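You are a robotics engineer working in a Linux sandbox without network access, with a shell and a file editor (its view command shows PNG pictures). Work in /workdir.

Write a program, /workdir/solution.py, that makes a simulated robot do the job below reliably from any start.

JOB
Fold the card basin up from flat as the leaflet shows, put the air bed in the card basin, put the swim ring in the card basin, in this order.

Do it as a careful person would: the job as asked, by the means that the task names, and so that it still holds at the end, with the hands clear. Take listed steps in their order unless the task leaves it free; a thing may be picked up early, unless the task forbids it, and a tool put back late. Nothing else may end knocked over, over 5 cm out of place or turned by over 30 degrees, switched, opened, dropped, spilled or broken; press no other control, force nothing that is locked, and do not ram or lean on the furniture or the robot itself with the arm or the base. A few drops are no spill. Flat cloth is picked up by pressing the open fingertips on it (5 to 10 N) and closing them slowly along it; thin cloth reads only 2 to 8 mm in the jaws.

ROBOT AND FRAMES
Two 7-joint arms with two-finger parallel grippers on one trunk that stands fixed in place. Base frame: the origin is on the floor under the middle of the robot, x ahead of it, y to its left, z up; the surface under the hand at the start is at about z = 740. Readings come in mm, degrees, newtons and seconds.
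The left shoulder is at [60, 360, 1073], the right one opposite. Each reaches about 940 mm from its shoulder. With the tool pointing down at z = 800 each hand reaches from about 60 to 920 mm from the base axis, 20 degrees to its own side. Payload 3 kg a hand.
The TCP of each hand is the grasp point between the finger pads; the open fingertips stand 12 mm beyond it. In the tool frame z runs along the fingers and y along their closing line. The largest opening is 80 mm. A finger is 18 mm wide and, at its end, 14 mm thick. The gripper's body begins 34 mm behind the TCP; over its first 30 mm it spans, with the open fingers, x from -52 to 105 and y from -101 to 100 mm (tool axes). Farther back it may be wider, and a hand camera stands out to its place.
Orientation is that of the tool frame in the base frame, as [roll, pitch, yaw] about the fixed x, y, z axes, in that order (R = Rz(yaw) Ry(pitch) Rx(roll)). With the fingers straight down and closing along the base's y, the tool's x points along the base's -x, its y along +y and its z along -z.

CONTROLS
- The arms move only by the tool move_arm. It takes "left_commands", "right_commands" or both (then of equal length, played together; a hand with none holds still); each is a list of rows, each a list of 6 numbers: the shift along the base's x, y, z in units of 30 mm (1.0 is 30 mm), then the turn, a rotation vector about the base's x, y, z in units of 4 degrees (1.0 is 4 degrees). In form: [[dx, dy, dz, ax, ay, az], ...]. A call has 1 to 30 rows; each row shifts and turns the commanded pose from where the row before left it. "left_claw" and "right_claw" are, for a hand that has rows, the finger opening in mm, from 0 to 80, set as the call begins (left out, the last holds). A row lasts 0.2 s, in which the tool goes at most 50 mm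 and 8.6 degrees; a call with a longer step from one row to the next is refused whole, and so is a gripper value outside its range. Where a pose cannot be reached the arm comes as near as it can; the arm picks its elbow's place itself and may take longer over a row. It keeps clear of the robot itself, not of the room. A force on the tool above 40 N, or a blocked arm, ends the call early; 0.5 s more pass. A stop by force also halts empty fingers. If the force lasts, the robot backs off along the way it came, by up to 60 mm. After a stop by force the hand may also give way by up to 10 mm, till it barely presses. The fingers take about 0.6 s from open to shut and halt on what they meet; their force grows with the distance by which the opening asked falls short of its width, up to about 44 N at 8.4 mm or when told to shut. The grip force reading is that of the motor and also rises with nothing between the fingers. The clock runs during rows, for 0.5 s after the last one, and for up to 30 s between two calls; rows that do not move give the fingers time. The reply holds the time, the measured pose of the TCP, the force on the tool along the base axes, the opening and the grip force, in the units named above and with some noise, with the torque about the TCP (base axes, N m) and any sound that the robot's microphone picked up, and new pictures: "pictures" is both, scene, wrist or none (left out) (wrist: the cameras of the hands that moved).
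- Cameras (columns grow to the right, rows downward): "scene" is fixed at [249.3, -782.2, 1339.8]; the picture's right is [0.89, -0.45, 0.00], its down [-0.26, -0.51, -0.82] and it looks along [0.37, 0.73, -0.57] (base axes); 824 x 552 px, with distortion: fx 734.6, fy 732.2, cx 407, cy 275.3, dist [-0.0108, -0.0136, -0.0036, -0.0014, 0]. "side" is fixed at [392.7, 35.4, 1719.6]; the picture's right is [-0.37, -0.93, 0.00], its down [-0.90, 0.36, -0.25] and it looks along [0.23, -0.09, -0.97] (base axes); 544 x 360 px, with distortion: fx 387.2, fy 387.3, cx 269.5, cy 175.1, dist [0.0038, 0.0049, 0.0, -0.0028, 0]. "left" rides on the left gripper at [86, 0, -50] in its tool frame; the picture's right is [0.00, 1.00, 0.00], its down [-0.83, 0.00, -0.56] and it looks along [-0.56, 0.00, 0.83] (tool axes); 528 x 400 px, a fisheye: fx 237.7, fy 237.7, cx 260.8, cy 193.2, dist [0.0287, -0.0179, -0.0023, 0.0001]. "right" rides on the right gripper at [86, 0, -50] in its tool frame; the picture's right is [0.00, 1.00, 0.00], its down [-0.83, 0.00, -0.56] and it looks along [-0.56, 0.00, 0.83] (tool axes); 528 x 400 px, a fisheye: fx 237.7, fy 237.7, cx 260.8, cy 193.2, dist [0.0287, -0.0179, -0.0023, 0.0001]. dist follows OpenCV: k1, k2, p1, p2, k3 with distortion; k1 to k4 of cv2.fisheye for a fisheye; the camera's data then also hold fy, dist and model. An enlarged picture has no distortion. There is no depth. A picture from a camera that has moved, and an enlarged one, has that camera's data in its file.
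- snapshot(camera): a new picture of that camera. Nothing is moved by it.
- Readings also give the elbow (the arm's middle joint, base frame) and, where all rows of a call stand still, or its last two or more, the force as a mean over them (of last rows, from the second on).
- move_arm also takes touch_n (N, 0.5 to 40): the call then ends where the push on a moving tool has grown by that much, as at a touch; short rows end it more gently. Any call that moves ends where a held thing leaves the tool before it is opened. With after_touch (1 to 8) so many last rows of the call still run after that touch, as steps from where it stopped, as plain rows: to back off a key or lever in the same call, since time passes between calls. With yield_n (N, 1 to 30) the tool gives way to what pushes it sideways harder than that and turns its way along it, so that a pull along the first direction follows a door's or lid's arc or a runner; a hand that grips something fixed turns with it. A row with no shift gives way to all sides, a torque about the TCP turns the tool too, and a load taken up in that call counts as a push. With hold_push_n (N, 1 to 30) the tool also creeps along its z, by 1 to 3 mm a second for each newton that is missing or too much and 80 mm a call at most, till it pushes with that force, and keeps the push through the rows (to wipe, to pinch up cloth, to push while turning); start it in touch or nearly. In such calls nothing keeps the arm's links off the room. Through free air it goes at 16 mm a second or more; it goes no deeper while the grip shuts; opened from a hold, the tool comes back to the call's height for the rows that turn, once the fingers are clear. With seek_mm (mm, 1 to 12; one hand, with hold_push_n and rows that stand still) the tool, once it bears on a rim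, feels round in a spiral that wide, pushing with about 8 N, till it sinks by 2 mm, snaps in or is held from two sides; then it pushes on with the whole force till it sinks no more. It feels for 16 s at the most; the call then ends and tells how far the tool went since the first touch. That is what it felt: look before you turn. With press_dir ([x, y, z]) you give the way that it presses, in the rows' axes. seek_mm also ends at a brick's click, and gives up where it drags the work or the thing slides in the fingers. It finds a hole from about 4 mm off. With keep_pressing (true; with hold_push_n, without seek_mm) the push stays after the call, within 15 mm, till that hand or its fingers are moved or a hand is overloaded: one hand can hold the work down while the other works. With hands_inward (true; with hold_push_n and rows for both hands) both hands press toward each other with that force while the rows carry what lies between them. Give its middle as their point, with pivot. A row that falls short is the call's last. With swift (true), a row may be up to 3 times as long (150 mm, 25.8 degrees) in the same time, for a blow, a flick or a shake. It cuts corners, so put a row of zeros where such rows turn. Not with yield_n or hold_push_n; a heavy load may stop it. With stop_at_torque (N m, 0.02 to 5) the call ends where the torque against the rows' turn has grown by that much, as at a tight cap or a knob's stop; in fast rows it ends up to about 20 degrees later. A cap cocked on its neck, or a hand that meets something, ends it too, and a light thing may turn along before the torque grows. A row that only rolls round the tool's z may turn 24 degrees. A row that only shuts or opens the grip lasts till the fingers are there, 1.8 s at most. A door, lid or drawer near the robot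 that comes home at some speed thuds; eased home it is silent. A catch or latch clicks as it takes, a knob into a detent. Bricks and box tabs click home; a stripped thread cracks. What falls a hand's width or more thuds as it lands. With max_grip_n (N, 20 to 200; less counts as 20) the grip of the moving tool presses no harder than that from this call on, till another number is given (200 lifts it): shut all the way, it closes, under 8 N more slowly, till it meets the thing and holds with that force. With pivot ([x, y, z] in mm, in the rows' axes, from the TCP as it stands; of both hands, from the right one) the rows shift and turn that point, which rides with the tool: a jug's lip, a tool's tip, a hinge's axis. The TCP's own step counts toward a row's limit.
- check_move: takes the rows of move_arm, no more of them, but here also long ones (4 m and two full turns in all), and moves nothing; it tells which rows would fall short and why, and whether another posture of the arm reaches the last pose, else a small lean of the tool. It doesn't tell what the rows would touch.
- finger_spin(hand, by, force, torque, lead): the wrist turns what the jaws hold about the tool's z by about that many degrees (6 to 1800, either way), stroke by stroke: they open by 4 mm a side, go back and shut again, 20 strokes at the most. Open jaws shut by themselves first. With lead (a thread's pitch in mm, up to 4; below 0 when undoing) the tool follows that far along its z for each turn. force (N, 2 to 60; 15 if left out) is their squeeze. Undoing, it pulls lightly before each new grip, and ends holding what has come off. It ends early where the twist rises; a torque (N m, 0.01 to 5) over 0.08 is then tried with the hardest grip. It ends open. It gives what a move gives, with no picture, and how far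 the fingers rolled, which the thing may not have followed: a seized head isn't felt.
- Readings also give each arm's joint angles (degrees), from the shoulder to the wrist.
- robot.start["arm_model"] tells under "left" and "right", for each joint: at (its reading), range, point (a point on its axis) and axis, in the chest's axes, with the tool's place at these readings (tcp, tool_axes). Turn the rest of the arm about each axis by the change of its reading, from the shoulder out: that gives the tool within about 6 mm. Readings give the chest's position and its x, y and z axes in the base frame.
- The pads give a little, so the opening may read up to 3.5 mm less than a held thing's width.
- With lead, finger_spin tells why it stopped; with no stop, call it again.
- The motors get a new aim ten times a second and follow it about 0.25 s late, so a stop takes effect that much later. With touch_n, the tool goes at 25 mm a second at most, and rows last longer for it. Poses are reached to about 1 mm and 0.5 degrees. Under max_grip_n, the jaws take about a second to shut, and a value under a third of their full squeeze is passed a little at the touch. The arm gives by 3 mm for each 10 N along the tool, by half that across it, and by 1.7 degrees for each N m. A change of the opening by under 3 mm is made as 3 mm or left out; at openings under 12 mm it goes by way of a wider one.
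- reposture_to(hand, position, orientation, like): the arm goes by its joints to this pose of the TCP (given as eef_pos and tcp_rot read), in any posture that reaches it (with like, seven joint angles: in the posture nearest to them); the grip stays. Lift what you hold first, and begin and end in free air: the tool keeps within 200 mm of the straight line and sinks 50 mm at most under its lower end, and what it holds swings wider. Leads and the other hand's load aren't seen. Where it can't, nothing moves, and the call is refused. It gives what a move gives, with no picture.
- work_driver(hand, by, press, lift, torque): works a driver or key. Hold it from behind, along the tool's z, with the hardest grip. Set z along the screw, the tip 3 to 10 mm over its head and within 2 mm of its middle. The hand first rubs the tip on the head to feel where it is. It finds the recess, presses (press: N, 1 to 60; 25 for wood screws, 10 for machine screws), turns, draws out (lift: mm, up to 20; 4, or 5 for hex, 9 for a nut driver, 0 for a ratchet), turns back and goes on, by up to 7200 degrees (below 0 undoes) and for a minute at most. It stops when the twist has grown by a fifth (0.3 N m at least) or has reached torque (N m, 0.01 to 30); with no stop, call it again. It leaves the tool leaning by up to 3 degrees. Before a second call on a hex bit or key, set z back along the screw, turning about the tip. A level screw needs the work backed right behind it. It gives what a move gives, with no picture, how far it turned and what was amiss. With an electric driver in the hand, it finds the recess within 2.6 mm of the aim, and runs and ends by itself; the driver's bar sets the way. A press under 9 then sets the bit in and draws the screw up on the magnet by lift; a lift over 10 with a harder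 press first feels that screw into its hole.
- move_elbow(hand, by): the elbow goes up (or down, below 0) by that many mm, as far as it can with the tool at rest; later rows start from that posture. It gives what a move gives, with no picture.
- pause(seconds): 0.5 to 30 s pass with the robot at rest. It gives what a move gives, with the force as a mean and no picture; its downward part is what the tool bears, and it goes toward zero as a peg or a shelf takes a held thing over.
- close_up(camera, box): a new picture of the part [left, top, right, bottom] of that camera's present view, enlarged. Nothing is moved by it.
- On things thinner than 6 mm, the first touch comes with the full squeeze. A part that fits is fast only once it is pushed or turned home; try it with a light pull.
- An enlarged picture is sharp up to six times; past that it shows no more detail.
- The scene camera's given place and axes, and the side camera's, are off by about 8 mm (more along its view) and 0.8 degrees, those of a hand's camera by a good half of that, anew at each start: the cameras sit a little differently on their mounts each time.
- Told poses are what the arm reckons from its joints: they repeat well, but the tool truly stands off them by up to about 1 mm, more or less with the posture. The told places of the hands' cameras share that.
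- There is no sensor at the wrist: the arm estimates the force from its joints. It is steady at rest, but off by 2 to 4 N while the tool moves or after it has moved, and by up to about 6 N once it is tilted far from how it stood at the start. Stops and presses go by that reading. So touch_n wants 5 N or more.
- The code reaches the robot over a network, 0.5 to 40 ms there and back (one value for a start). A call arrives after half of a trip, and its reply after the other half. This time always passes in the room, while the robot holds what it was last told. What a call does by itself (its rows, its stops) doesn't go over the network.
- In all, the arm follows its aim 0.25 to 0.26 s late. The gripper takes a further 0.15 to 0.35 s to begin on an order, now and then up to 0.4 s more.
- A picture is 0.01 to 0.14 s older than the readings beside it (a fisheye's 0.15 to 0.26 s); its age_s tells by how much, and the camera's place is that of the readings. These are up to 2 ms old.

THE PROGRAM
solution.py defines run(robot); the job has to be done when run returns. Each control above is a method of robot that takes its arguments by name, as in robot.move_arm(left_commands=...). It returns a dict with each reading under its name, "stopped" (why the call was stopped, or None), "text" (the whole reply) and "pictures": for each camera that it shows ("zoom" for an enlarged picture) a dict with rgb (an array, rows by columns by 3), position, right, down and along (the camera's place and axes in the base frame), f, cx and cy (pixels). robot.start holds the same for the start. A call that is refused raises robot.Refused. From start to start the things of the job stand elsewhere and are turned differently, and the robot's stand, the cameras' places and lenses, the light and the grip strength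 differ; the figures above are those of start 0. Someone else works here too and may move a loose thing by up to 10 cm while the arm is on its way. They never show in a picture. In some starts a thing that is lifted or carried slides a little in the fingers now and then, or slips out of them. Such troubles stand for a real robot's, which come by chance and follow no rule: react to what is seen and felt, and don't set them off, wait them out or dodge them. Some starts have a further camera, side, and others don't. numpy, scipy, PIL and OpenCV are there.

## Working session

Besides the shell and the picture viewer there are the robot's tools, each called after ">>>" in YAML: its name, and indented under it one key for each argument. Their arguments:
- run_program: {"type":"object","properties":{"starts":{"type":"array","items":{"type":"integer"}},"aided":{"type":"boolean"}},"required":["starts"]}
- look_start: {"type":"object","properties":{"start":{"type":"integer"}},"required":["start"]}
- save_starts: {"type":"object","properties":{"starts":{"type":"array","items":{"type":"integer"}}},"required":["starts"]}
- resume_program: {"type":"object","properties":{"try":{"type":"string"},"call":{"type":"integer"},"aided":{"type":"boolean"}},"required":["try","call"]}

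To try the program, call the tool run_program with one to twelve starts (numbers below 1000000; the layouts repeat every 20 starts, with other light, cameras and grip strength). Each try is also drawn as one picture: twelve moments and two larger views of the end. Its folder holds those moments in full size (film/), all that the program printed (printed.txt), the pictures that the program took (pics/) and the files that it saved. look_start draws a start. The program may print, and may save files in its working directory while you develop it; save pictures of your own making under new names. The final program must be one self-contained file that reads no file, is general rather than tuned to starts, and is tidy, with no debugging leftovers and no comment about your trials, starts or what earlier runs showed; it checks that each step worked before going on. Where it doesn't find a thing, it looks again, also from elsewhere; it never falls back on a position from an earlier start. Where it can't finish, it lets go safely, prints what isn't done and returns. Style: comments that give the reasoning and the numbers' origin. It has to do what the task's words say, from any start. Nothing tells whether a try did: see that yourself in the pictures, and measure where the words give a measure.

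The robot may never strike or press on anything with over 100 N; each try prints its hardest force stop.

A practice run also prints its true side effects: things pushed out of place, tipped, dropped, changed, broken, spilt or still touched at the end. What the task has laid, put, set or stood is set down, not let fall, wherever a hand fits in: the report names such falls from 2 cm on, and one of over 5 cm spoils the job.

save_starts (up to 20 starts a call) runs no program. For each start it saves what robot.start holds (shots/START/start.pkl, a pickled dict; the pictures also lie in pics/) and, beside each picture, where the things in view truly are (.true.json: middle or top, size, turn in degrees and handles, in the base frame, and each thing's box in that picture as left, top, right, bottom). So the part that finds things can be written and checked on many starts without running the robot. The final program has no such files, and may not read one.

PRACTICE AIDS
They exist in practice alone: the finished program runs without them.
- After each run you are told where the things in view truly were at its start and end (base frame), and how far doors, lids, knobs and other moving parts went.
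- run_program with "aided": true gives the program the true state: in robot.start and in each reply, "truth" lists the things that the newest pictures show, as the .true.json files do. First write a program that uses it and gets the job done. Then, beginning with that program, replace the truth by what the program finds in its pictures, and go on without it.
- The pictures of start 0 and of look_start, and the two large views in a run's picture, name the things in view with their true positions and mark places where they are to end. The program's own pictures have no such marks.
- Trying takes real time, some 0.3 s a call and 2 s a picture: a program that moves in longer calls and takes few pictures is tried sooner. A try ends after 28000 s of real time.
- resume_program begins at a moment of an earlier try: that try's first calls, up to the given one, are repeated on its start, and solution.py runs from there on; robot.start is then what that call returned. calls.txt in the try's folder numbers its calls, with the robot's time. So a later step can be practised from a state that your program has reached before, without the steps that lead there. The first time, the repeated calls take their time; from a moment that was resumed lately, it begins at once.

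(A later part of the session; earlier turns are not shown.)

>>> run_program:
  starts: [7301,7304,7311,7312,7316,7318,7319,7317]

```text
start 7301: the program ran to its end; ended at 709 s after 404 calls; force stops 1, the hardest at 40 N; side effects: none; picture: runs/094_start7301/film.png
truly, at the start (base frame, mm): card basin middle [516.0, -136.0, 741.0], turned 108.0 degrees; air bed middle [545.0, -416.0, 749.0], turned 168.0 degrees; card basin top [513.0, -137.0, 742.0], turned 108.0 degrees; swim ring middle [525.0, 131.0, 749.0], turned -93.0 degrees; card basin right front ear middle [564.0, 14.0, 741.0], turned to 0.0 degrees (shut 90.0, open 0.0); card basin right inner wall middle [463.0, 31.0, 741.0], turned to 0.0 degrees (shut 90.0, open 0.0); card basin right wall top middle [471.0, 7.0, 741.0], turned to 0.0 degrees (shut 90.0, open 0.0); card basin right outer wall middle [479.0, -18.0, 741.0], turned to 0.0 degrees (shut 90.0, open 0.0); card basin leaflet middle [786.0, -94.0, 873.0], turned -79.0 degrees; card basin left back ear middle [469.0, -286.0, 741.0], turned to 0.0 degrees (shut 90.0, open 0.0); card basin front wall middle [604.0, -108.0, 741.0], turned to 0.0 degrees (shut 90.0, open 0.0); card basin left inner wall middle [570.0, -303.0, 741.0], turned to 0.0 degrees (shut 90.0, open 0.0); card basin right back ear middle [391.0, -41.0, 741.0], turned to 0.0 degrees (shut 90.0, open 0.0); card basin left wall top middle [562.0, -279.0, 741.0], turned to 0.0 degrees (shut 90.0, open 0.0); card basin left outer wall middle [554.0, -255.0, 741.0], turned to 0.0 degrees (shut 90.0, open 0.0); tower staircase middle [625.0, -650.0, 775.0], turned -90.0 degrees
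truly, at the end (base frame, mm): card basin middle [413.0, 20.0, 741.0], turned -87.0 degrees; air bed middle [416.0, -18.0, 751.0], turned 93.0 degrees; card basin top [417.0, 21.0, 742.0], turned -87.0 degrees; swim ring middle [413.0, 62.0, 751.0], turned 172.0 degrees; card basin left wall top middle [409.0, 119.0, 788.0], turned to 89.1 degrees (shut 90.0, open 0.0); card basin right wall top middle [418.0, -78.0, 788.0], turned to 89.4 degrees (shut 90.0, open 0.0); card basin left back ear middle [447.0, 121.0, 763.0], turned to 89.6 degrees (shut 90.0, open 0.0); card basin left outer wall middle [408.0, 121.0, 765.0], turned to 89.4 degrees (shut 90.0, open 0.0); card basin right outer wall middle [418.0, -81.0, 765.0], turned to 89.4 degrees (shut 90.0, open 0.0); card basin right back ear middle [456.0, -76.0, 763.0], turned to 89.6 degrees (shut 90.0, open 0.0); card basin left inner wall middle [409.0, 116.0, 765.0], turned to 90.1 degrees (shut 90.0, open 0.0); card basin right inner wall middle [418.0, -75.0, 765.0], turned to 89.7 degrees (shut 90.0, open 0.0); card basin right front ear middle [379.0, -80.0, 763.0], turned to 89.6 degrees (shut 90.0, open 0.0); card basin left front ear middle [370.0, 117.0, 763.0], turned to 89.6 degrees (shut 90.0, open 0.0); card basin back wall middle [482.0, 24.0, 765.0], turned to 89.3 degrees (shut 90.0, open 0.0); card basin front wall middle [344.0, 17.0, 765.0], turned to 89.3 degrees (shut 90.0, open 0.0)
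truly, parts that move: card basin right front ear turns from 90 (shut) to 0 (open) degrees: 0 at the start, -9.3 to 151.8 on the way, 89.6 at the end; card basin right inner wall turns from 90 (shut) to 0 (open) degrees: 0 at the start, 0 to 99.8 on the way, 89.7 at the end; card basin right wall top turns from 90 (shut) to 0 (open) degrees: 0 at the start, 0 to 104.1 on the way, 89.4 at the end; card basin right outer wall turns from 90 (shut) to 0 (open) degrees: 0 at the start, 0 to 90.6 on the way, 89.4 at the end; card basin left back ear turns from 90 (shut) to 0 (open) degrees: 0 at the start, -10.5 to 152.5 on the way, 89.6 at the end; card basin front wall turns from 90 (shut) to 0 (open) degrees: 0 at the start, 0 to 145.4 on the way, 89.3 at the end; card basin left inner wall turns from 90 (shut) to 0 (open) degrees: 0 at the start, 0 to 99.8 on the way, 90.1 at the end; card basin right back ear turns from 90 (shut) to 0 (open) degrees: 0 at the start, -10.5 to 151.4 on the way, 89.6 at the end
lift the second long wall: stopped in row 1 (right hand): the force on the tool passed its limit at 40 N (the readings are from after the stop); the commanded pose is now the measured one
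Done: the basin is folded, with the air bed and the swim ring in it.

start 7304: the program ran to its end; ended at 673 s after 390 calls; force stops 0; side effects: none; picture: runs/094_start7304/film.png
truly, at the start (base frame, mm): card basin middle [603.0, -6.0, 741.0], turned -52.0 degrees; air bed middle [629.0, -254.0, 749.0], turned -47.0 degrees; card basin top [606.0, -4.0, 742.0], turned -52.0 degrees; swim ring middle [662.0, 351.0, 749.0], turned -108.0 degrees; card basin left back ear middle [595.0, 151.0, 741.0], turned to 0.0 degrees (shut 90.0, open 0.0); card basin left inner wall middle [495.0, 132.0, 741.0], turned to 0.0 degrees (shut 90.0, open 0.0); card basin left wall top middle [511.0, 112.0, 741.0], turned to 0.0 degrees (shut 90.0, open 0.0); card basin left outer wall middle [527.0, 92.0, 741.0], turned to 0.0 degrees (shut 90.0, open 0.0); card basin back wall middle [676.0, 51.0, 741.0], turned to -0.0 degrees (shut 90.0, open 0.0); card basin left front ear middle [453.0, 39.0, 741.0], turned to 0.0 degrees (shut 90.0, open 0.0); card basin right front ear middle [611.0, -163.0, 741.0], turned to 0.0 degrees (shut 90.0, open 0.0); card basin front wall middle [531.0, -63.0, 741.0], turned to 0.0 degrees (shut 90.0, open 0.0); card basin right outer wall middle [680.0, -104.0, 741.0], turned to 0.0 degrees (shut 90.0, open 0.0); card basin right wall top middle [696.0, -124.0, 741.0], turned to 0.0 degrees (shut 90.0, open 0.0); card basin right back ear middle [754.0, -52.0, 741.0], turned to 0.0 degrees (shut 90.0, open 0.0); card basin right inner wall middle [712.0, -145.0, 741.0], turned to 0.0 degrees (shut 90.0, open 0.0)
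truly, at the end (base frame, mm): card basin middle [519.0, 16.0, 741.0], turned 89.0 degrees; air bed middle [518.0, -19.0, 751.0], turned -90.0 degrees; card basin top [515.0, 16.0, 742.0], turned 89.0 degrees; swim ring middle [520.0, 59.0, 751.0], turned 162.0 degrees; card basin right wall top middle [520.0, 115.0, 788.0], turned to 88.8 degrees (shut 90.0, open 0.0); card basin left wall top middle [518.0, -83.0, 788.0], turned to 88.8 degrees (shut 90.0, open 0.0); card basin right outer wall middle [520.0, 117.0, 765.0], turned to 89.5 degrees (shut 90.0, open 0.0); card basin right back ear middle [481.0, 115.0, 763.0], turned to 89.6 degrees (shut 90.0, open 0.0); card basin right inner wall middle [520.0, 112.0, 765.0], turned to 91.7 degrees (shut 90.0, open 0.0); card basin left outer wall middle [518.0, -85.0, 765.0], turned to 89.4 degrees (shut 90.0, open 0.0); card basin left back ear middle [479.0, -82.0, 763.0], turned to 89.6 degrees (shut 90.0, open 0.0); card basin left inner wall middle [518.0, -80.0, 765.0], turned to 90.3 degrees (shut 90.0, open 0.0); card basin right front ear middle [558.0, 114.0, 763.0], turned to 89.6 degrees (shut 90.0, open 0.0); card basin left front ear middle [556.0, -83.0, 763.0], turned to 89.6 degrees (shut 90.0, open 0.0); card basin back wall middle [450.0, 17.0, 765.0], turned to 89.3 degrees (shut 90.0, open 0.0); card basin front wall middle [588.0, 15.0, 765.0], turned to 89.3 degrees (shut 90.0, open 0.0)
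truly, parts that move: card basin left back ear turns from 90 (shut) to 0 (open) degrees: 0 at the start, -9.8 to 150.1 on the way, 89.6 at the end; card basin left inner wall turns from 90 (shut) to 0 (open) degrees: 0 at the start, 0 to 96.9 on the way, 90.3 at the end; card basin left wall top turns from 90 (shut) to 0 (open) degrees: 0 at the start, 0 to 104 on the way, 88.8 at the end; card basin left outer wall turns from 90 (shut) to 0 (open) degrees: 0 at the start, 0 to 90.5 on the way, 89.4 at the end; card basin back wall turns from 90 (shut) to 0 (open) degrees: -0 at the start, -0 to 145.6 on the way, 89.3 at the end; card basin left front ear turns from 90 (shut) to 0 (open) degrees: 0 at the start, -9.7 to 151.6 on the way, 89.6 at the end; card basin right front ear turns from 90 (shut) to 0 (open) degrees: 0 at the start, -9.7 to 152.3 on the way, 89.6 at the end; card basin front wall turns from 90 (shut) to 0 (open) degrees: 0 at the start, 0 to 145.5 on the way, 89.3 at the end
Done: the basin is folded, with the air bed and the swim ring in it.

start 7311: the program ran to its end; ended at 662 s after 375 calls; force stops 0; side effects: none; picture: runs/094_start7311/film.png
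truly, at the start (base frame, mm): card basin middle [484.0, 43.0, 741.0], turned -94.0 degrees; air bed middle [462.0, -224.0, 749.0], turned -39.0 degrees; card basin top [488.0, 42.0, 742.0], turned -94.0 degrees; swim ring middle [461.0, 389.0, 749.0], turned -113.0 degrees; card basin left inner wall middle [496.0, 218.0, 741.0], turned to 0.0 degrees (shut 90.0, open 0.0); card basin left wall top middle [494.0, 193.0, 741.0], turned to 0.0 degrees (shut 90.0, open 0.0); card basin left outer wall middle [493.0, 167.0, 741.0], turned to 0.0 degrees (shut 90.0, open 0.0); card basin left back ear middle [583.0, 165.0, 741.0], turned to 0.0 degrees (shut 90.0, open 0.0); card basin left front ear middle [403.0, 177.0, 741.0], turned to 0.0 degrees (shut 90.0, open 0.0); card basin leaflet middle [730.0, 42.0, 873.0], turned -107.0 degrees; card basin right back ear middle [566.0, -92.0, 741.0], turned to 0.0 degrees (shut 90.0, open 0.0); card basin right inner wall middle [473.0, -133.0, 741.0], turned to 0.0 degrees (shut 90.0, open 0.0); card basin right wall top middle [474.0, -107.0, 741.0], turned to 0.0 degrees (shut 90.0, open 0.0); card basin right outer wall middle [476.0, -82.0, 741.0], turned to 0.0 degrees (shut 90.0, open 0.0); tower staircase middle [625.0, -450.0, 775.0], turned -90.0 degrees; card basin back wall middle [576.0, 37.0, 741.0], turned to -0.0 degrees (shut 90.0, open 0.0)
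truly, at the end (base frame, mm): card basin middle [417.0, 18.0, 741.0], turned 89.0 degrees; air bed middle [416.0, -16.0, 751.0], turned -92.0 degrees; card basin top [413.0, 18.0, 742.0], turned 89.0 degrees; swim ring middle [419.0, 63.0, 751.0], turned 156.0 degrees; card basin left wall top middle [415.0, -81.0, 788.0], turned to 88.4 degrees (shut 90.0, open 0.0); card basin right wall top middle [419.0, 116.0, 788.0], turned to 90.5 degrees (shut 90.0, open 0.0); card basin left front ear middle [454.0, -82.0, 763.0], turned to 89.6 degrees (shut 90.0, open 0.0); card basin left outer wall middle [415.0, -83.0, 765.0], turned to 89.4 degrees (shut 90.0, open 0.0); card basin right outer wall middle [419.0, 119.0, 765.0], turned to 89.4 degrees (shut 90.0, open 0.0); card basin right front ear middle [458.0, 116.0, 763.0], turned to 89.6 degrees (shut 90.0, open 0.0); card basin left inner wall middle [415.0, -78.0, 765.0], turned to 90.7 degrees (shut 90.0, open 0.0); card basin right inner wall middle [419.0, 114.0, 765.0], turned to 89.6 degrees (shut 90.0, open 0.0); card basin right back ear middle [381.0, 117.0, 763.0], turned to 89.6 degrees (shut 90.0, open 0.0); card basin left back ear middle [377.0, -80.0, 763.0], turned to 89.6 degrees (shut 90.0, open 0.0); card basin front wall middle [486.0, 16.0, 765.0], turned to 89.3 degrees (shut 90.0, open 0.0); card basin back wall middle [349.0, 19.0, 765.0], turned to 89.3 degrees (shut 90.0, open 0.0)
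truly, parts that move: card basin left inner wall turns from 90 (shut) to 0 (open) degrees: 0 at the start, 0 to 102.8 on the way, 90.7 at the end; card basin left wall top turns from 90 (shut) to 0 (open) degrees: 0 at the start, 0 to 104.1 on the way, 88.4 at the end; card basin left outer wall turns from 90 (shut) to 0 (open) degrees: 0 at the start, 0 to 90.5 on the way, 89.4 at the end; card basin left back ear turns from 90 (shut) to 0 (open) degrees: 0 at the start, -10.7 to 151.6 on the way, 89.6 at the end; card basin left front ear turns from 90 (shut) to 0 (open) degrees: 0 at the start, -10.5 to 152.4 on the way, 89.6 at the end; card basin right back ear turns from 90 (shut) to 0 (open) degrees: 0 at the start, -10.7 to 152.1 on the way, 89.6 at the end; card basin right inner wall turns from 90 (shut) to 0 (open) degrees: 0 at the start, 0 to 105.4 on the way, 89.6 at the end; card basin right wall top turns from 90 (shut) to 0 (open) degrees: 0 at the start, 0 to 103.8 on the way, 90.5 at the end
Done: the basin is folded, with the air bed and the swim ring in it.

start 7312: the program ran to its end; ended at 665 s after 373 calls; force stops 0; side effects: none; picture: runs/094_start7312/film.png
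truly, at the start (base frame, mm): card basin middle [646.0, -175.0, 741.0], turned -115.0 degrees; air bed middle [682.0, -455.0, 749.0], turned -157.0 degrees; card basin top [650.0, -177.0, 742.0], turned -115.0 degrees; swim ring middle [676.0, 191.0, 749.0], turned -54.0 degrees; card basin right front ear middle [510.0, -254.0, 741.0], turned to 0.0 degrees (shut 90.0, open 0.0); card basin right inner wall middle [572.0, -335.0, 741.0], turned to 0.0 degrees (shut 90.0, open 0.0); card basin right wall top middle [583.0, -312.0, 741.0], turned to 0.0 degrees (shut 90.0, open 0.0); card basin right outer wall middle [594.0, -288.0, 741.0], turned to 0.0 degrees (shut 90.0, open 0.0); card basin front wall middle [562.0, -137.0, 741.0], turned to 0.0 degrees (shut 90.0, open 0.0); card basin right back ear middle [674.0, -330.0, 741.0], turned to 0.0 degrees (shut 90.0, open 0.0); card basin left front ear middle [617.0, -20.0, 741.0], turned to 0.0 degrees (shut 90.0, open 0.0); card basin back wall middle [730.0, -214.0, 741.0], turned to -0.0 degrees (shut 90.0, open 0.0); card basin left inner wall middle [719.0, -15.0, 741.0], turned to 0.0 degrees (shut 90.0, open 0.0); card basin left wall top middle [709.0, -39.0, 741.0], turned to 0.0 degrees (shut 90.0, open 0.0); card basin left outer wall middle [698.0, -62.0, 741.0], turned to 0.0 degrees (shut 90.0, open 0.0)
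truly, at the end (base frame, mm): card basin middle [527.0, 22.0, 741.0], turned 90.0 degrees; air bed middle [525.0, -11.0, 751.0], turned 90.0 degrees; card basin top [523.0, 22.0, 742.0], turned 90.0 degrees; swim ring middle [526.0, 68.0, 751.0], turned -143.0 degrees; card basin left wall top middle [527.0, -77.0, 788.0], turned to 88.9 degrees (shut 90.0, open 0.0); card basin right wall top middle [526.0, 121.0, 788.0], turned to 90.0 degrees (shut 90.0, open 0.0); card basin left outer wall middle [527.0, -79.0, 765.0], turned to 89.4 degrees (shut 90.0, open 0.0); card basin right outer wall middle [526.0, 123.0, 765.0], turned to 89.4 degrees (shut 90.0, open 0.0); card basin left back ear middle [489.0, -77.0, 763.0], turned to 89.6 degrees (shut 90.0, open 0.0); card basin left inner wall middle [527.0, -74.0, 765.0], turned to 90.2 degrees (shut 90.0, open 0.0); card basin right back ear middle [487.0, 120.0, 763.0], turned to 89.6 degrees (shut 90.0, open 0.0); card basin right inner wall middle [526.0, 118.0, 765.0], turned to 89.2 degrees (shut 90.0, open 0.0); card basin left front ear middle [566.0, -76.0, 763.0], turned to 89.6 degrees (shut 90.0, open 0.0); card basin right front ear middle [564.0, 121.0, 763.0], turned to 89.6 degrees (shut 90.0, open 0.0); card basin back wall middle [458.0, 21.0, 765.0], turned to 89.3 degrees (shut 90.0, open 0.0); card basin front wall middle [595.0, 23.0, 765.0], turned to 89.3 degrees (shut 90.0, open 0.0)
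truly, parts that move: card basin right front ear turns from 90 (shut) to 0 (open) degrees: 0 at the start, -7.5 to 152.2 on the way, 89.6 at the end; card basin right inner wall turns from 90 (shut) to 0 (open) degrees: 0 at the start, 0 to 96.2 on the way, 89.2 at the end; card basin right wall top turns from 90 (shut) to 0 (open) degrees: 0 at the start, 0 to 103.9 on the way, 90 at the end; card basin right outer wall turns from 90 (shut) to 0 (open) degrees: 0 at the start, 0 to 90.5 on the way, 89.4 at the end; card basin front wall turns from 90 (shut) to 0 (open) degrees: 0 at the start, 0 to 144.5 on the way, 89.3 at the end; card basin right back ear turns from 90 (shut) to 0 (open) degrees: 0 at the start, -11.4 to 151.4 on the way, 89.6 at the end; card basin left front ear turns from 90 (shut) to 0 (open) degrees: 0 at the start, -7.5 to 152.9 on the way, 89.6 at the end; card basin back wall turns from 90 (shut) to 0 (open) degrees: -0 at the start, -0 to 146.4 on the way, 89.3 at the end
Done: the basin is folded, with the air bed and the swim ring in it.

start 7316: the program ran to its end; ended at 662 s after 374 calls; force stops 0; side effects: none; picture: runs/094_start7316/film.png
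truly, at the start (base frame, mm): card basin middle [576.0, -58.0, 741.0], turned -84.0 degrees; air bed middle [497.0, -294.0, 749.0], turned -83.0 degrees; card basin top [580.0, -58.0, 742.0], turned -84.0 degrees; swim ring middle [532.0, 343.0, 749.0], turned -87.0 degrees; card basin left inner wall middle [556.0, 117.0, 741.0], turned to 0.0 degrees (shut 90.0, open 0.0); card basin left wall top middle [559.0, 91.0, 741.0], turned to 0.0 degrees (shut 90.0, open 0.0); card basin left outer wall middle [562.0, 66.0, 741.0], turned to 0.0 degrees (shut 90.0, open 0.0); card basin left back ear middle [652.0, 80.0, 741.0], turned to 0.0 degrees (shut 90.0, open 0.0); card basin left front ear middle [472.0, 60.0, 741.0], turned to 0.0 degrees (shut 90.0, open 0.0); card basin right inner wall middle [596.0, -233.0, 741.0], turned to 0.0 degrees (shut 90.0, open 0.0); card basin right wall top middle [593.0, -207.0, 741.0], turned to 0.0 degrees (shut 90.0, open 0.0); card basin right outer wall middle [590.0, -182.0, 741.0], turned to 0.0 degrees (shut 90.0, open 0.0); tower staircase middle [675.0, -500.0, 775.0], turned -90.0 degrees; card basin right front ear middle [501.0, -196.0, 741.0], turned to 0.0 degrees (shut 90.0, open 0.0); card basin right back ear middle [681.0, -176.0, 741.0], turned to 0.0 degrees (shut 90.0, open 0.0); card basin leaflet middle [848.0, 37.0, 873.0], turned -100.0 degrees
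truly, at the end (base frame, mm): card basin middle [421.0, 17.0, 741.0], turned 89.0 degrees; air bed middle [421.0, -18.0, 751.0], turned -91.0 degrees; card basin top [417.0, 17.0, 742.0], turned 89.0 degrees; swim ring middle [421.0, 58.0, 751.0], turned -178.0 degrees; card basin right wall top middle [422.0, 116.0, 788.0], turned to 88.8 degrees (shut 90.0, open 0.0); card basin left wall top middle [420.0, -81.0, 788.0], turned to 88.2 degrees (shut 90.0, open 0.0); card basin right outer wall middle [422.0, 118.0, 765.0], turned to 89.4 degrees (shut 90.0, open 0.0); card basin left front ear middle [458.0, -82.0, 763.0], turned to 89.6 degrees (shut 90.0, open 0.0); card basin right front ear middle [461.0, 115.0, 763.0], turned to 89.6 degrees (shut 90.0, open 0.0); card basin left outer wall middle [419.0, -84.0, 765.0], turned to 89.4 degrees (shut 90.0, open 0.0); card basin right inner wall middle [422.0, 113.0, 765.0], turned to 90.3 degrees (shut 90.0, open 0.0); card basin left inner wall middle [420.0, -79.0, 765.0], turned to 91.8 degrees (shut 90.0, open 0.0); card basin right back ear middle [384.0, 116.0, 763.0], turned to 89.6 degrees (shut 90.0, open 0.0); card basin left back ear middle [381.0, -81.0, 763.0], turned to 89.6 degrees (shut 90.0, open 0.0); card basin front wall middle [490.0, 16.0, 765.0], turned to 89.3 degrees (shut 90.0, open 0.0); card basin back wall middle [352.0, 18.0, 765.0], turned to 89.3 degrees (shut 90.0, open 0.0)
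truly, parts that move: card basin left inner wall turns from 90 (shut) to 0 (open) degrees: 0 at the start, 0 to 106.2 on the way, 91.8 at the end; card basin left wall top turns from 90 (shut) to 0 (open) degrees: 0 at the start, 0 to 104 on the way, 88.2 at the end; card basin left outer wall turns from 90 (shut) to 0 (open) degrees: 0 at the start, 0 to 90.5 on the way, 89.4 at the end; card basin left back ear turns from 90 (shut) to 0 (open) degrees: 0 at the start, -8.2 to 153.3 on the way, 89.6 at the end; card basin left front ear turns from 90 (shut) to 0 (open) degrees: 0 at the start, -8.7 to 150.2 on the way, 89.6 at the end; card basin right inner wall turns from 90 (shut) to 0 (open) degrees: 0 at the start, 0 to 99.3 on the way, 90.3 at the end; card basin right wall top turns from 90 (shut) to 0 (open) degrees: 0 at the start, 0 to 104 on the way, 88.8 at the end; card basin right outer wall turns from 90 (shut) to 0 (open) degrees: 0 at the start, 0 to 90.5 on the way, 89.4 at the end
Done: the basin is folded, with the air bed and the swim ring in it.

start 7318: the program ran to its end; ended at 639 s after 366 calls; force stops 0; side effects: none; picture: runs/094_start7318/film.png
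truly, at the start (base frame, mm): card basin middle [506.0, -2.0, 741.0], turned 130.0 degrees; air bed middle [566.0, -251.0, 749.0], turned 140.0 degrees; card basin top [503.0, -4.0, 742.0], turned 130.0 degrees; swim ring middle [532.0, 357.0, 749.0], turned -103.0 degrees; card basin left inner wall middle [618.0, -138.0, 741.0], turned to 0.0 degrees (shut 90.0, open 0.0); card basin left back ear middle [518.0, -159.0, 741.0], turned to 0.0 degrees (shut 90.0, open 0.0); card basin left wall top middle [602.0, -118.0, 741.0], turned to 0.0 degrees (shut 90.0, open 0.0); card basin left outer wall middle [586.0, -98.0, 741.0], turned to 0.0 degrees (shut 90.0, open 0.0); tower staircase middle [675.0, -450.0, 775.0], turned -90.0 degrees; card basin left front ear middle [658.0, -44.0, 741.0], turned to 0.0 degrees (shut 90.0, open 0.0); card basin right front ear middle [495.0, 155.0, 741.0], turned to 0.0 degrees (shut 90.0, open 0.0); slide tower middle [675.0, -530.0, 781.0], turned -90.0 degrees; card basin back wall middle [435.0, -61.0, 741.0], turned to 0.0 degrees (shut 90.0, open 0.0); beaded lane line middle [775.0, -525.0, 763.0], turned -90.0 degrees; card basin right inner wall middle [395.0, 134.0, 741.0], turned to 0.0 degrees (shut 90.0, open 0.0); card basin front wall middle [578.0, 57.0, 741.0], turned to 0.0 degrees (shut 90.0, open 0.0)
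truly, at the end (base frame, mm): card basin middle [420.0, 18.0, 741.0], turned -92.0 degrees; air bed middle [420.0, -14.0, 751.0], turned 88.0 degrees; card basin top [424.0, 18.0, 742.0], turned -92.0 degrees; swim ring middle [421.0, 63.0, 751.0], turned 165.0 degrees; card basin right wall top middle [418.0, -80.0, 788.0], turned to 88.9 degrees (shut 90.0, open 0.0); card basin left wall top middle [423.0, 117.0, 788.0], turned to 88.8 degrees (shut 90.0, open 0.0); card basin right back ear middle [456.0, -81.0, 763.0], turned to 89.6 degrees (shut 90.0, open 0.0); card basin right outer wall middle [418.0, -83.0, 765.0], turned to 89.4 degrees (shut 90.0, open 0.0); card basin left outer wall middle [423.0, 119.0, 765.0], turned to 89.4 degrees (shut 90.0, open 0.0); card basin left back ear middle [461.0, 116.0, 763.0], turned to 89.6 degrees (shut 90.0, open 0.0); card basin right inner wall middle [418.0, -78.0, 765.0], turned to 90.9 degrees (shut 90.0, open 0.0); card basin left inner wall middle [423.0, 114.0, 765.0], turned to 90.3 degrees (shut 90.0, open 0.0); card basin left front ear middle [384.0, 118.0, 763.0], turned to 89.6 degrees (shut 90.0, open 0.0); card basin right front ear middle [379.0, -79.0, 763.0], turned to 89.6 degrees (shut 90.0, open 0.0); card basin back wall middle [489.0, 17.0, 765.0], turned to 89.3 degrees (shut 90.0, open 0.0); card basin front wall middle [351.0, 20.0, 765.0], turned to 89.3 degrees (shut 90.0, open 0.0)
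truly, parts that move: card basin left inner wall turns from 90 (shut) to 0 (open) degrees: 0 at the start, 0 to 104.9 on the way, 90.3 at the end; card basin left back ear turns from 90 (shut) to 0 (open) degrees: 0 at the start, -9.7 to 152.2 on the way, 89.6 at the end; card basin left wall top turns from 90 (shut) to 0 (open) degrees: 0 at the start, 0 to 104 on the way, 88.8 at the end; card basin left outer wall turns from 90 (shut) to 0 (open) degrees: 0 at the start, 0 to 90.5 on the way, 89.4 at the end; card basin left front ear turns from 90 (shut) to 0 (open) degrees: 0 at the start, -10.3 to 153.7 on the way, 89.6 at the end; card basin right front ear turns from 90 (shut) to 0 (open) degrees: 0 at the start, -10.3 to 151.4 on the way, 89.6 at the end; card basin back wall turns from 90 (shut) to 0 (open) degrees: 0 at the start, 0 to 145.5 on the way, 89.3 at the end; card basin right inner wall turns from 90 (shut) to 0 (open) degrees: 0 at the start, 0 to 107.2 on the way, 90.9 at the end
Done: the basin is folded, with the air bed and the swim ring in it.

start 7319: the program ran to its end; ended at 616 s after 350 calls; force stops 0; side effects: none; picture: runs/094_start7319/film.png
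truly, at the start (base frame, mm): card basin middle [572.0, -54.0, 741.0], turned -71.0 degrees; air bed middle [640.0, -287.0, 749.0], turned 135.0 degrees; card basin top [576.0, -52.0, 742.0], turned -71.0 degrees; swim ring middle [628.0, 300.0, 749.0], turned -109.0 degrees; card basin right inner wall middle [630.0, -220.0, 741.0], turned to 0.0 degrees (shut 90.0, open 0.0); card basin right wall top middle [622.0, -196.0, 741.0], turned to 0.0 degrees (shut 90.0, open 0.0); card basin right outer wall middle [613.0, -171.0, 741.0], turned to 0.0 degrees (shut 90.0, open 0.0); card basin right front ear middle [529.0, -205.0, 741.0], turned to 0.0 degrees (shut 90.0, open 0.0); card basin left inner wall middle [515.0, 112.0, 741.0], turned to 0.0 degrees (shut 90.0, open 0.0); card basin left wall top middle [523.0, 88.0, 741.0], turned to 0.0 degrees (shut 90.0, open 0.0); card basin left outer wall middle [532.0, 64.0, 741.0], turned to 0.0 degrees (shut 90.0, open 0.0); card basin left back ear middle [616.0, 98.0, 741.0], turned to 0.0 degrees (shut 90.0, open 0.0); card basin right back ear middle [700.0, -146.0, 741.0], turned to 0.0 degrees (shut 90.0, open 0.0); card basin left front ear middle [445.0, 38.0, 741.0], turned to 0.0 degrees (shut 90.0, open 0.0); card basin front wall middle [485.0, -84.0, 741.0], turned to 0.0 degrees (shut 90.0, open 0.0); card basin back wall middle [659.0, -24.0, 741.0], turned to -0.0 degrees (shut 90.0, open 0.0)
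truly, at the end (base frame, mm): card basin middle [469.0, 16.0, 741.0], turned 86.0 degrees; air bed middle [467.0, -20.0, 751.0], turned 86.0 degrees; card basin top [465.0, 17.0, 742.0], turned 86.0 degrees; swim ring middle [471.0, 59.0, 751.0], turned 156.0 degrees; card basin right wall top middle [477.0, 115.0, 788.0], turned to 89.2 degrees (shut 90.0, open 0.0); card basin left wall top middle [462.0, -82.0, 788.0], turned to 89.1 degrees (shut 90.0, open 0.0); card basin right back ear middle [439.0, 118.0, 763.0], turned to 89.6 degrees (shut 90.0, open 0.0); card basin right outer wall middle [477.0, 117.0, 765.0], turned to 89.4 degrees (shut 90.0, open 0.0); card basin left outer wall middle [462.0, -84.0, 765.0], turned to 89.4 degrees (shut 90.0, open 0.0); card basin right inner wall middle [477.0, 112.0, 765.0], turned to 90.0 degrees (shut 90.0, open 0.0); card basin left inner wall middle [462.0, -79.0, 765.0], turned to 90.1 degrees (shut 90.0, open 0.0); card basin left back ear middle [424.0, -79.0, 763.0], turned to 89.6 degrees (shut 90.0, open 0.0); card basin left front ear middle [500.0, -85.0, 763.0], turned to 89.6 degrees (shut 90.0, open 0.0); card basin right front ear middle [515.0, 112.0, 763.0], turned to 89.6 degrees (shut 90.0, open 0.0); card basin back wall middle [401.0, 22.0, 765.0], turned to 89.3 degrees (shut 90.0, open 0.0); card basin front wall middle [538.0, 11.0, 765.0], turned to 89.3 degrees (shut 90.0, open 0.0)
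truly, parts that move: card basin right inner wall turns from 90 (shut) to 0 (open) degrees: 0 at the start, 0 to 99.6 on the way, 90 at the end; card basin right wall top turns from 90 (shut) to 0 (open) degrees: 0 at the start, 0 to 103.9 on the way, 89.2 at the end; card basin right outer wall turns from 90 (shut) to 0 (open) degrees: 0 at the start, 0 to 90.5 on the way, 89.4 at the end; card basin right front ear turns from 90 (shut) to 0 (open) degrees: 0 at the start, -10 to 150.8 on the way, 89.6 at the end; card basin left inner wall turns from 90 (shut) to 0 (open) degrees: 0 at the start, 0 to 107 on the way, 90.1 at the end; card basin left wall top turns from 90 (shut) to 0 (open) degrees: 0 at the start, 0 to 104 on the way, 89.1 at the end; card basin left outer wall turns from 90 (shut) to 0 (open) degrees: 0 at the start, 0 to 90.5 on the way, 89.4 at the end; card basin left back ear turns from 90 (shut) to 0 (open) degrees: 0 at the start, -10.6 to 150.5 on the way, 89.6 at the end
Done: the basin is folded, with the air bed and the swim ring in it.

start 7317: the program ran to its end; ended at 651 s after 388 calls; force stops 0; side effects: none; picture: runs/094_start7317/film.png
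truly, at the start (base frame, mm): card basin middle [541.0, 8.0, 741.0], turned 50.0 degrees; air bed middle [623.0, -210.0, 749.0], turned 155.0 degrees; card basin top [538.0, 11.0, 742.0], turned 50.0 degrees; swim ring middle [571.0, 335.0, 749.0], turned -59.0 degrees; card basin right back ear middle [554.0, 165.0, 741.0], turned to 0.0 degrees (shut 90.0, open 0.0); card basin back wall middle [470.0, 68.0, 741.0], turned to 0.0 degrees (shut 90.0, open 0.0); card basin right outer wall middle [621.0, 103.0, 741.0], turned to 0.0 degrees (shut 90.0, open 0.0); card basin right wall top middle [638.0, 123.0, 741.0], turned to 0.0 degrees (shut 90.0, open 0.0); card basin left front ear middle [527.0, -148.0, 741.0], turned to 0.0 degrees (shut 90.0, open 0.0); card basin right inner wall middle [654.0, 143.0, 741.0], turned to 0.0 degrees (shut 90.0, open 0.0); card basin front wall middle [611.0, -51.0, 741.0], turned to 0.0 degrees (shut 90.0, open 0.0); card basin left outer wall middle [460.0, -87.0, 741.0], turned to 0.0 degrees (shut 90.0, open 0.0); card basin left wall top middle [444.0, -107.0, 741.0], turned to 0.0 degrees (shut 90.0, open 0.0); card basin left inner wall middle [427.0, -126.0, 741.0], turned to 0.0 degrees (shut 90.0, open 0.0); card basin left back ear middle [388.0, -32.0, 741.0], turned to 0.0 degrees (shut 90.0, open 0.0); card basin leaflet middle [867.0, -57.0, 873.0], turned -103.0 degrees
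truly, at the end (base frame, mm): card basin middle [479.0, 17.0, 741.0], turned -90.0 degrees; air bed middle [479.0, -18.0, 751.0], turned 91.0 degrees; card basin top [483.0, 17.0, 742.0], turned -90.0 degrees; swim ring middle [479.0, 62.0, 751.0], turned -142.0 degrees; card basin right wall top middle [480.0, -82.0, 788.0], turned to 88.2 degrees (shut 90.0, open 0.0); card basin left wall top middle [479.0, 116.0, 788.0], turned to 88.9 degrees (shut 90.0, open 0.0); card basin right outer wall middle [480.0, -84.0, 765.0], turned to 89.4 degrees (shut 90.0, open 0.0); card basin left outer wall middle [479.0, 118.0, 765.0], turned to 89.4 degrees (shut 90.0, open 0.0); card basin right front ear middle [441.0, -82.0, 763.0], turned to 89.6 degrees (shut 90.0, open 0.0); card basin right inner wall middle [480.0, -79.0, 765.0], turned to 90.9 degrees (shut 90.0, open 0.0); card basin left front ear middle [440.0, 115.0, 763.0], turned to 89.6 degrees (shut 90.0, open 0.0); card basin left inner wall middle [479.0, 113.0, 765.0], turned to 90.2 degrees (shut 90.0, open 0.0); card basin right back ear middle [518.0, -82.0, 763.0], turned to 89.6 degrees (shut 90.0, open 0.0); card basin left back ear middle [517.0, 116.0, 763.0], turned to 89.6 degrees (shut 90.0, open 0.0); card basin front wall middle [410.0, 16.0, 765.0], turned to 89.3 degrees (shut 90.0, open 0.0); card basin back wall middle [548.0, 17.0, 765.0], turned to 89.2 degrees (shut 90.0, open 0.0)
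truly, parts that move: card basin right back ear turns from 90 (shut) to 0 (open) degrees: 0 at the start, -9.8 to 151.6 on the way, 89.6 at the end; card basin back wall turns from 90 (shut) to 0 (open) degrees: 0 at the start, 0 to 145.6 on the way, 89.2 at the end; card basin right outer wall turns from 90 (shut) to 0 (open) degrees: 0 at the start, 0 to 90.5 on the way, 89.4 at the end; card basin right wall top turns from 90 (shut) to 0 (open) degrees: 0 at the start, 0 to 104 on the way, 88.2 at the end; card basin left front ear turns from 90 (shut) to 0 (open) degrees: 0 at the start, -9.8 to 152.6 on the way, 89.6 at the end; card basin right inner wall turns from 90 (shut) to 0 (open) degrees: 0 at the start, 0 to 101.6 on the way, 90.9 at the end; card basin front wall turns from 90 (shut) to 0 (open) degrees: 0 at the start, 0 to 145.6 on the way, 89.3 at the end; card basin left outer wall turns from 90 (shut) to 0 (open) degrees: 0 at the start, 0 to 90.5 on the way, 89.4 at the end
Done: the basin is folded, with the air bed and the swim ring in it.
```

```bash
cd /workdir && cmp solution.py runs/094_start7317/solution.py && cmp solution.py runs/093_start1062/solution.py && echo "identical to the tested file"; wc -l solution.py; grep -n "^import\|^from" solution.py; grep -n -i "truth\|open(\|pickle\|imwrite\|\.save(\|trial run\|debug\|TODO\|start [0-9]" solution.py; grep -n "print(" solution.py; grep -hv "^Done" runs/09[34]_start*/printed.txt | cut -c1-120; grep -l "^Done" runs/09[34]_start*/printed.txt | wc -l
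```

```text
identical to the tested file
1422 solution.py
9:from the robot), v along it (to the robot's left) and its height above the table.
13:import re
14:from dataclasses import dataclass
16:import cv2
17:import numpy as np
18:from scipy.optimize import least_squares
19:from scipy.spatial.transform import Rotation
619:    slanted corner. They start 40 degrees round, so that only the finger's edge touches
836:                print(f'{what}: {snag}')
849:                print(f'free the hands: {snag}')
983:                    print(f'set the {toy.name} aside: {snag}')
1419:        print('Done: the basin is folded, with the air bed and the swim ring in it.')
1422:        print(f'Stopped: {trouble}. Not done:', ', '.join(what for what, _ in to_do))
put the air bed in: stopped in row 8 (right hand): the held thing left the tool; the commanded pose is now the measured 
lift the first long wall: stopped in row 1 (left hand): the force on the tool passed its limit at 40 N (the readings are
lift the second long wall: stopped in row 28 (left hand): the force on the tool passed its limit at 40 N (the readings a
close an end wall: stopped in row 12 (left hand): the force on the tool passed its limit at 40 N (the readings are from 
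lift the second long wall: stopped in row 1 (right hand): the force on the tool passed its limit at 40 N (the readings a
16
```

View /workdir/runs/094_start7317/film.png

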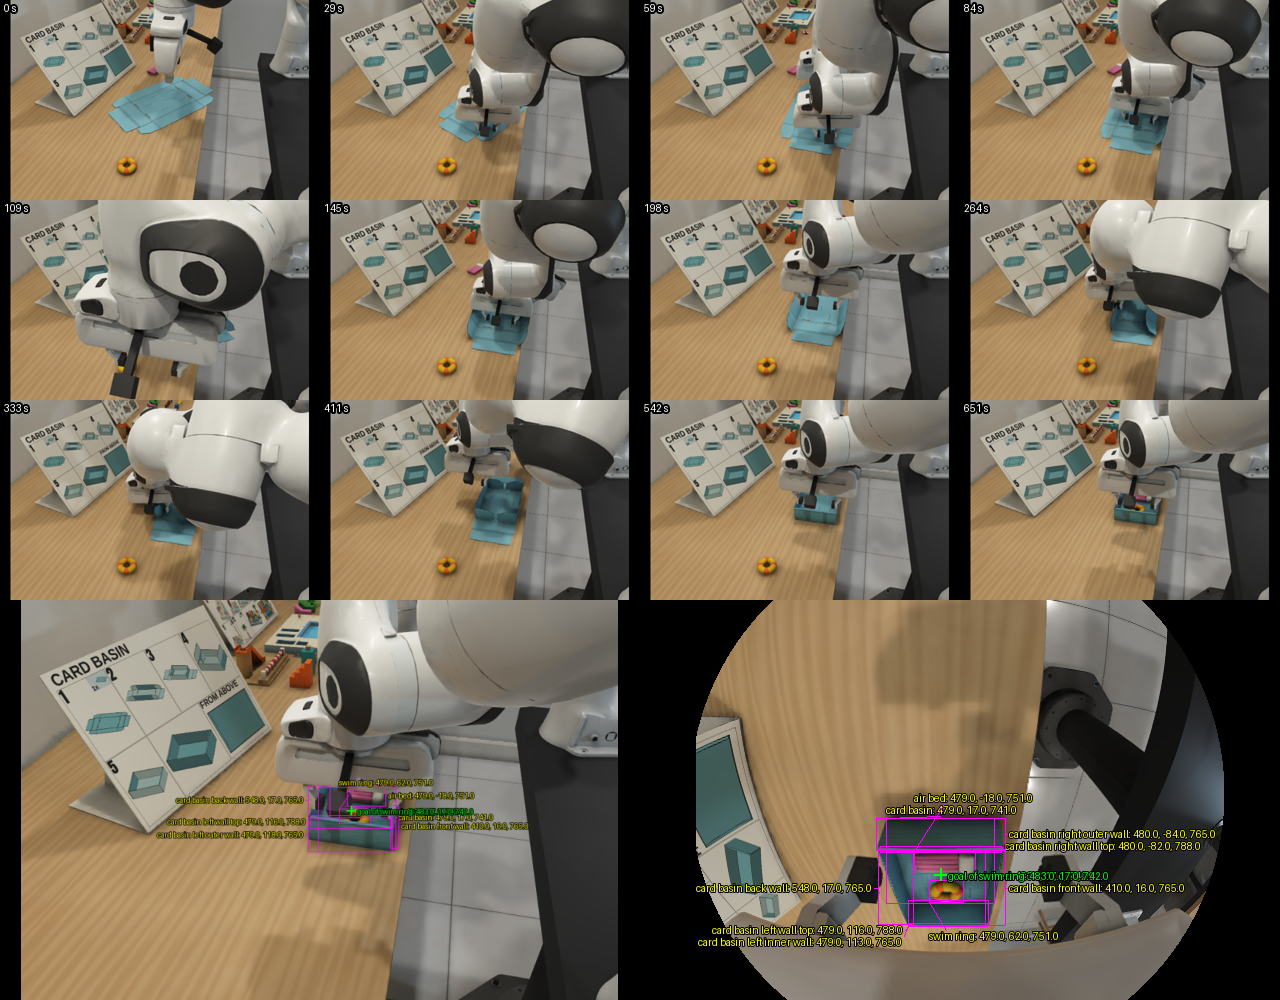

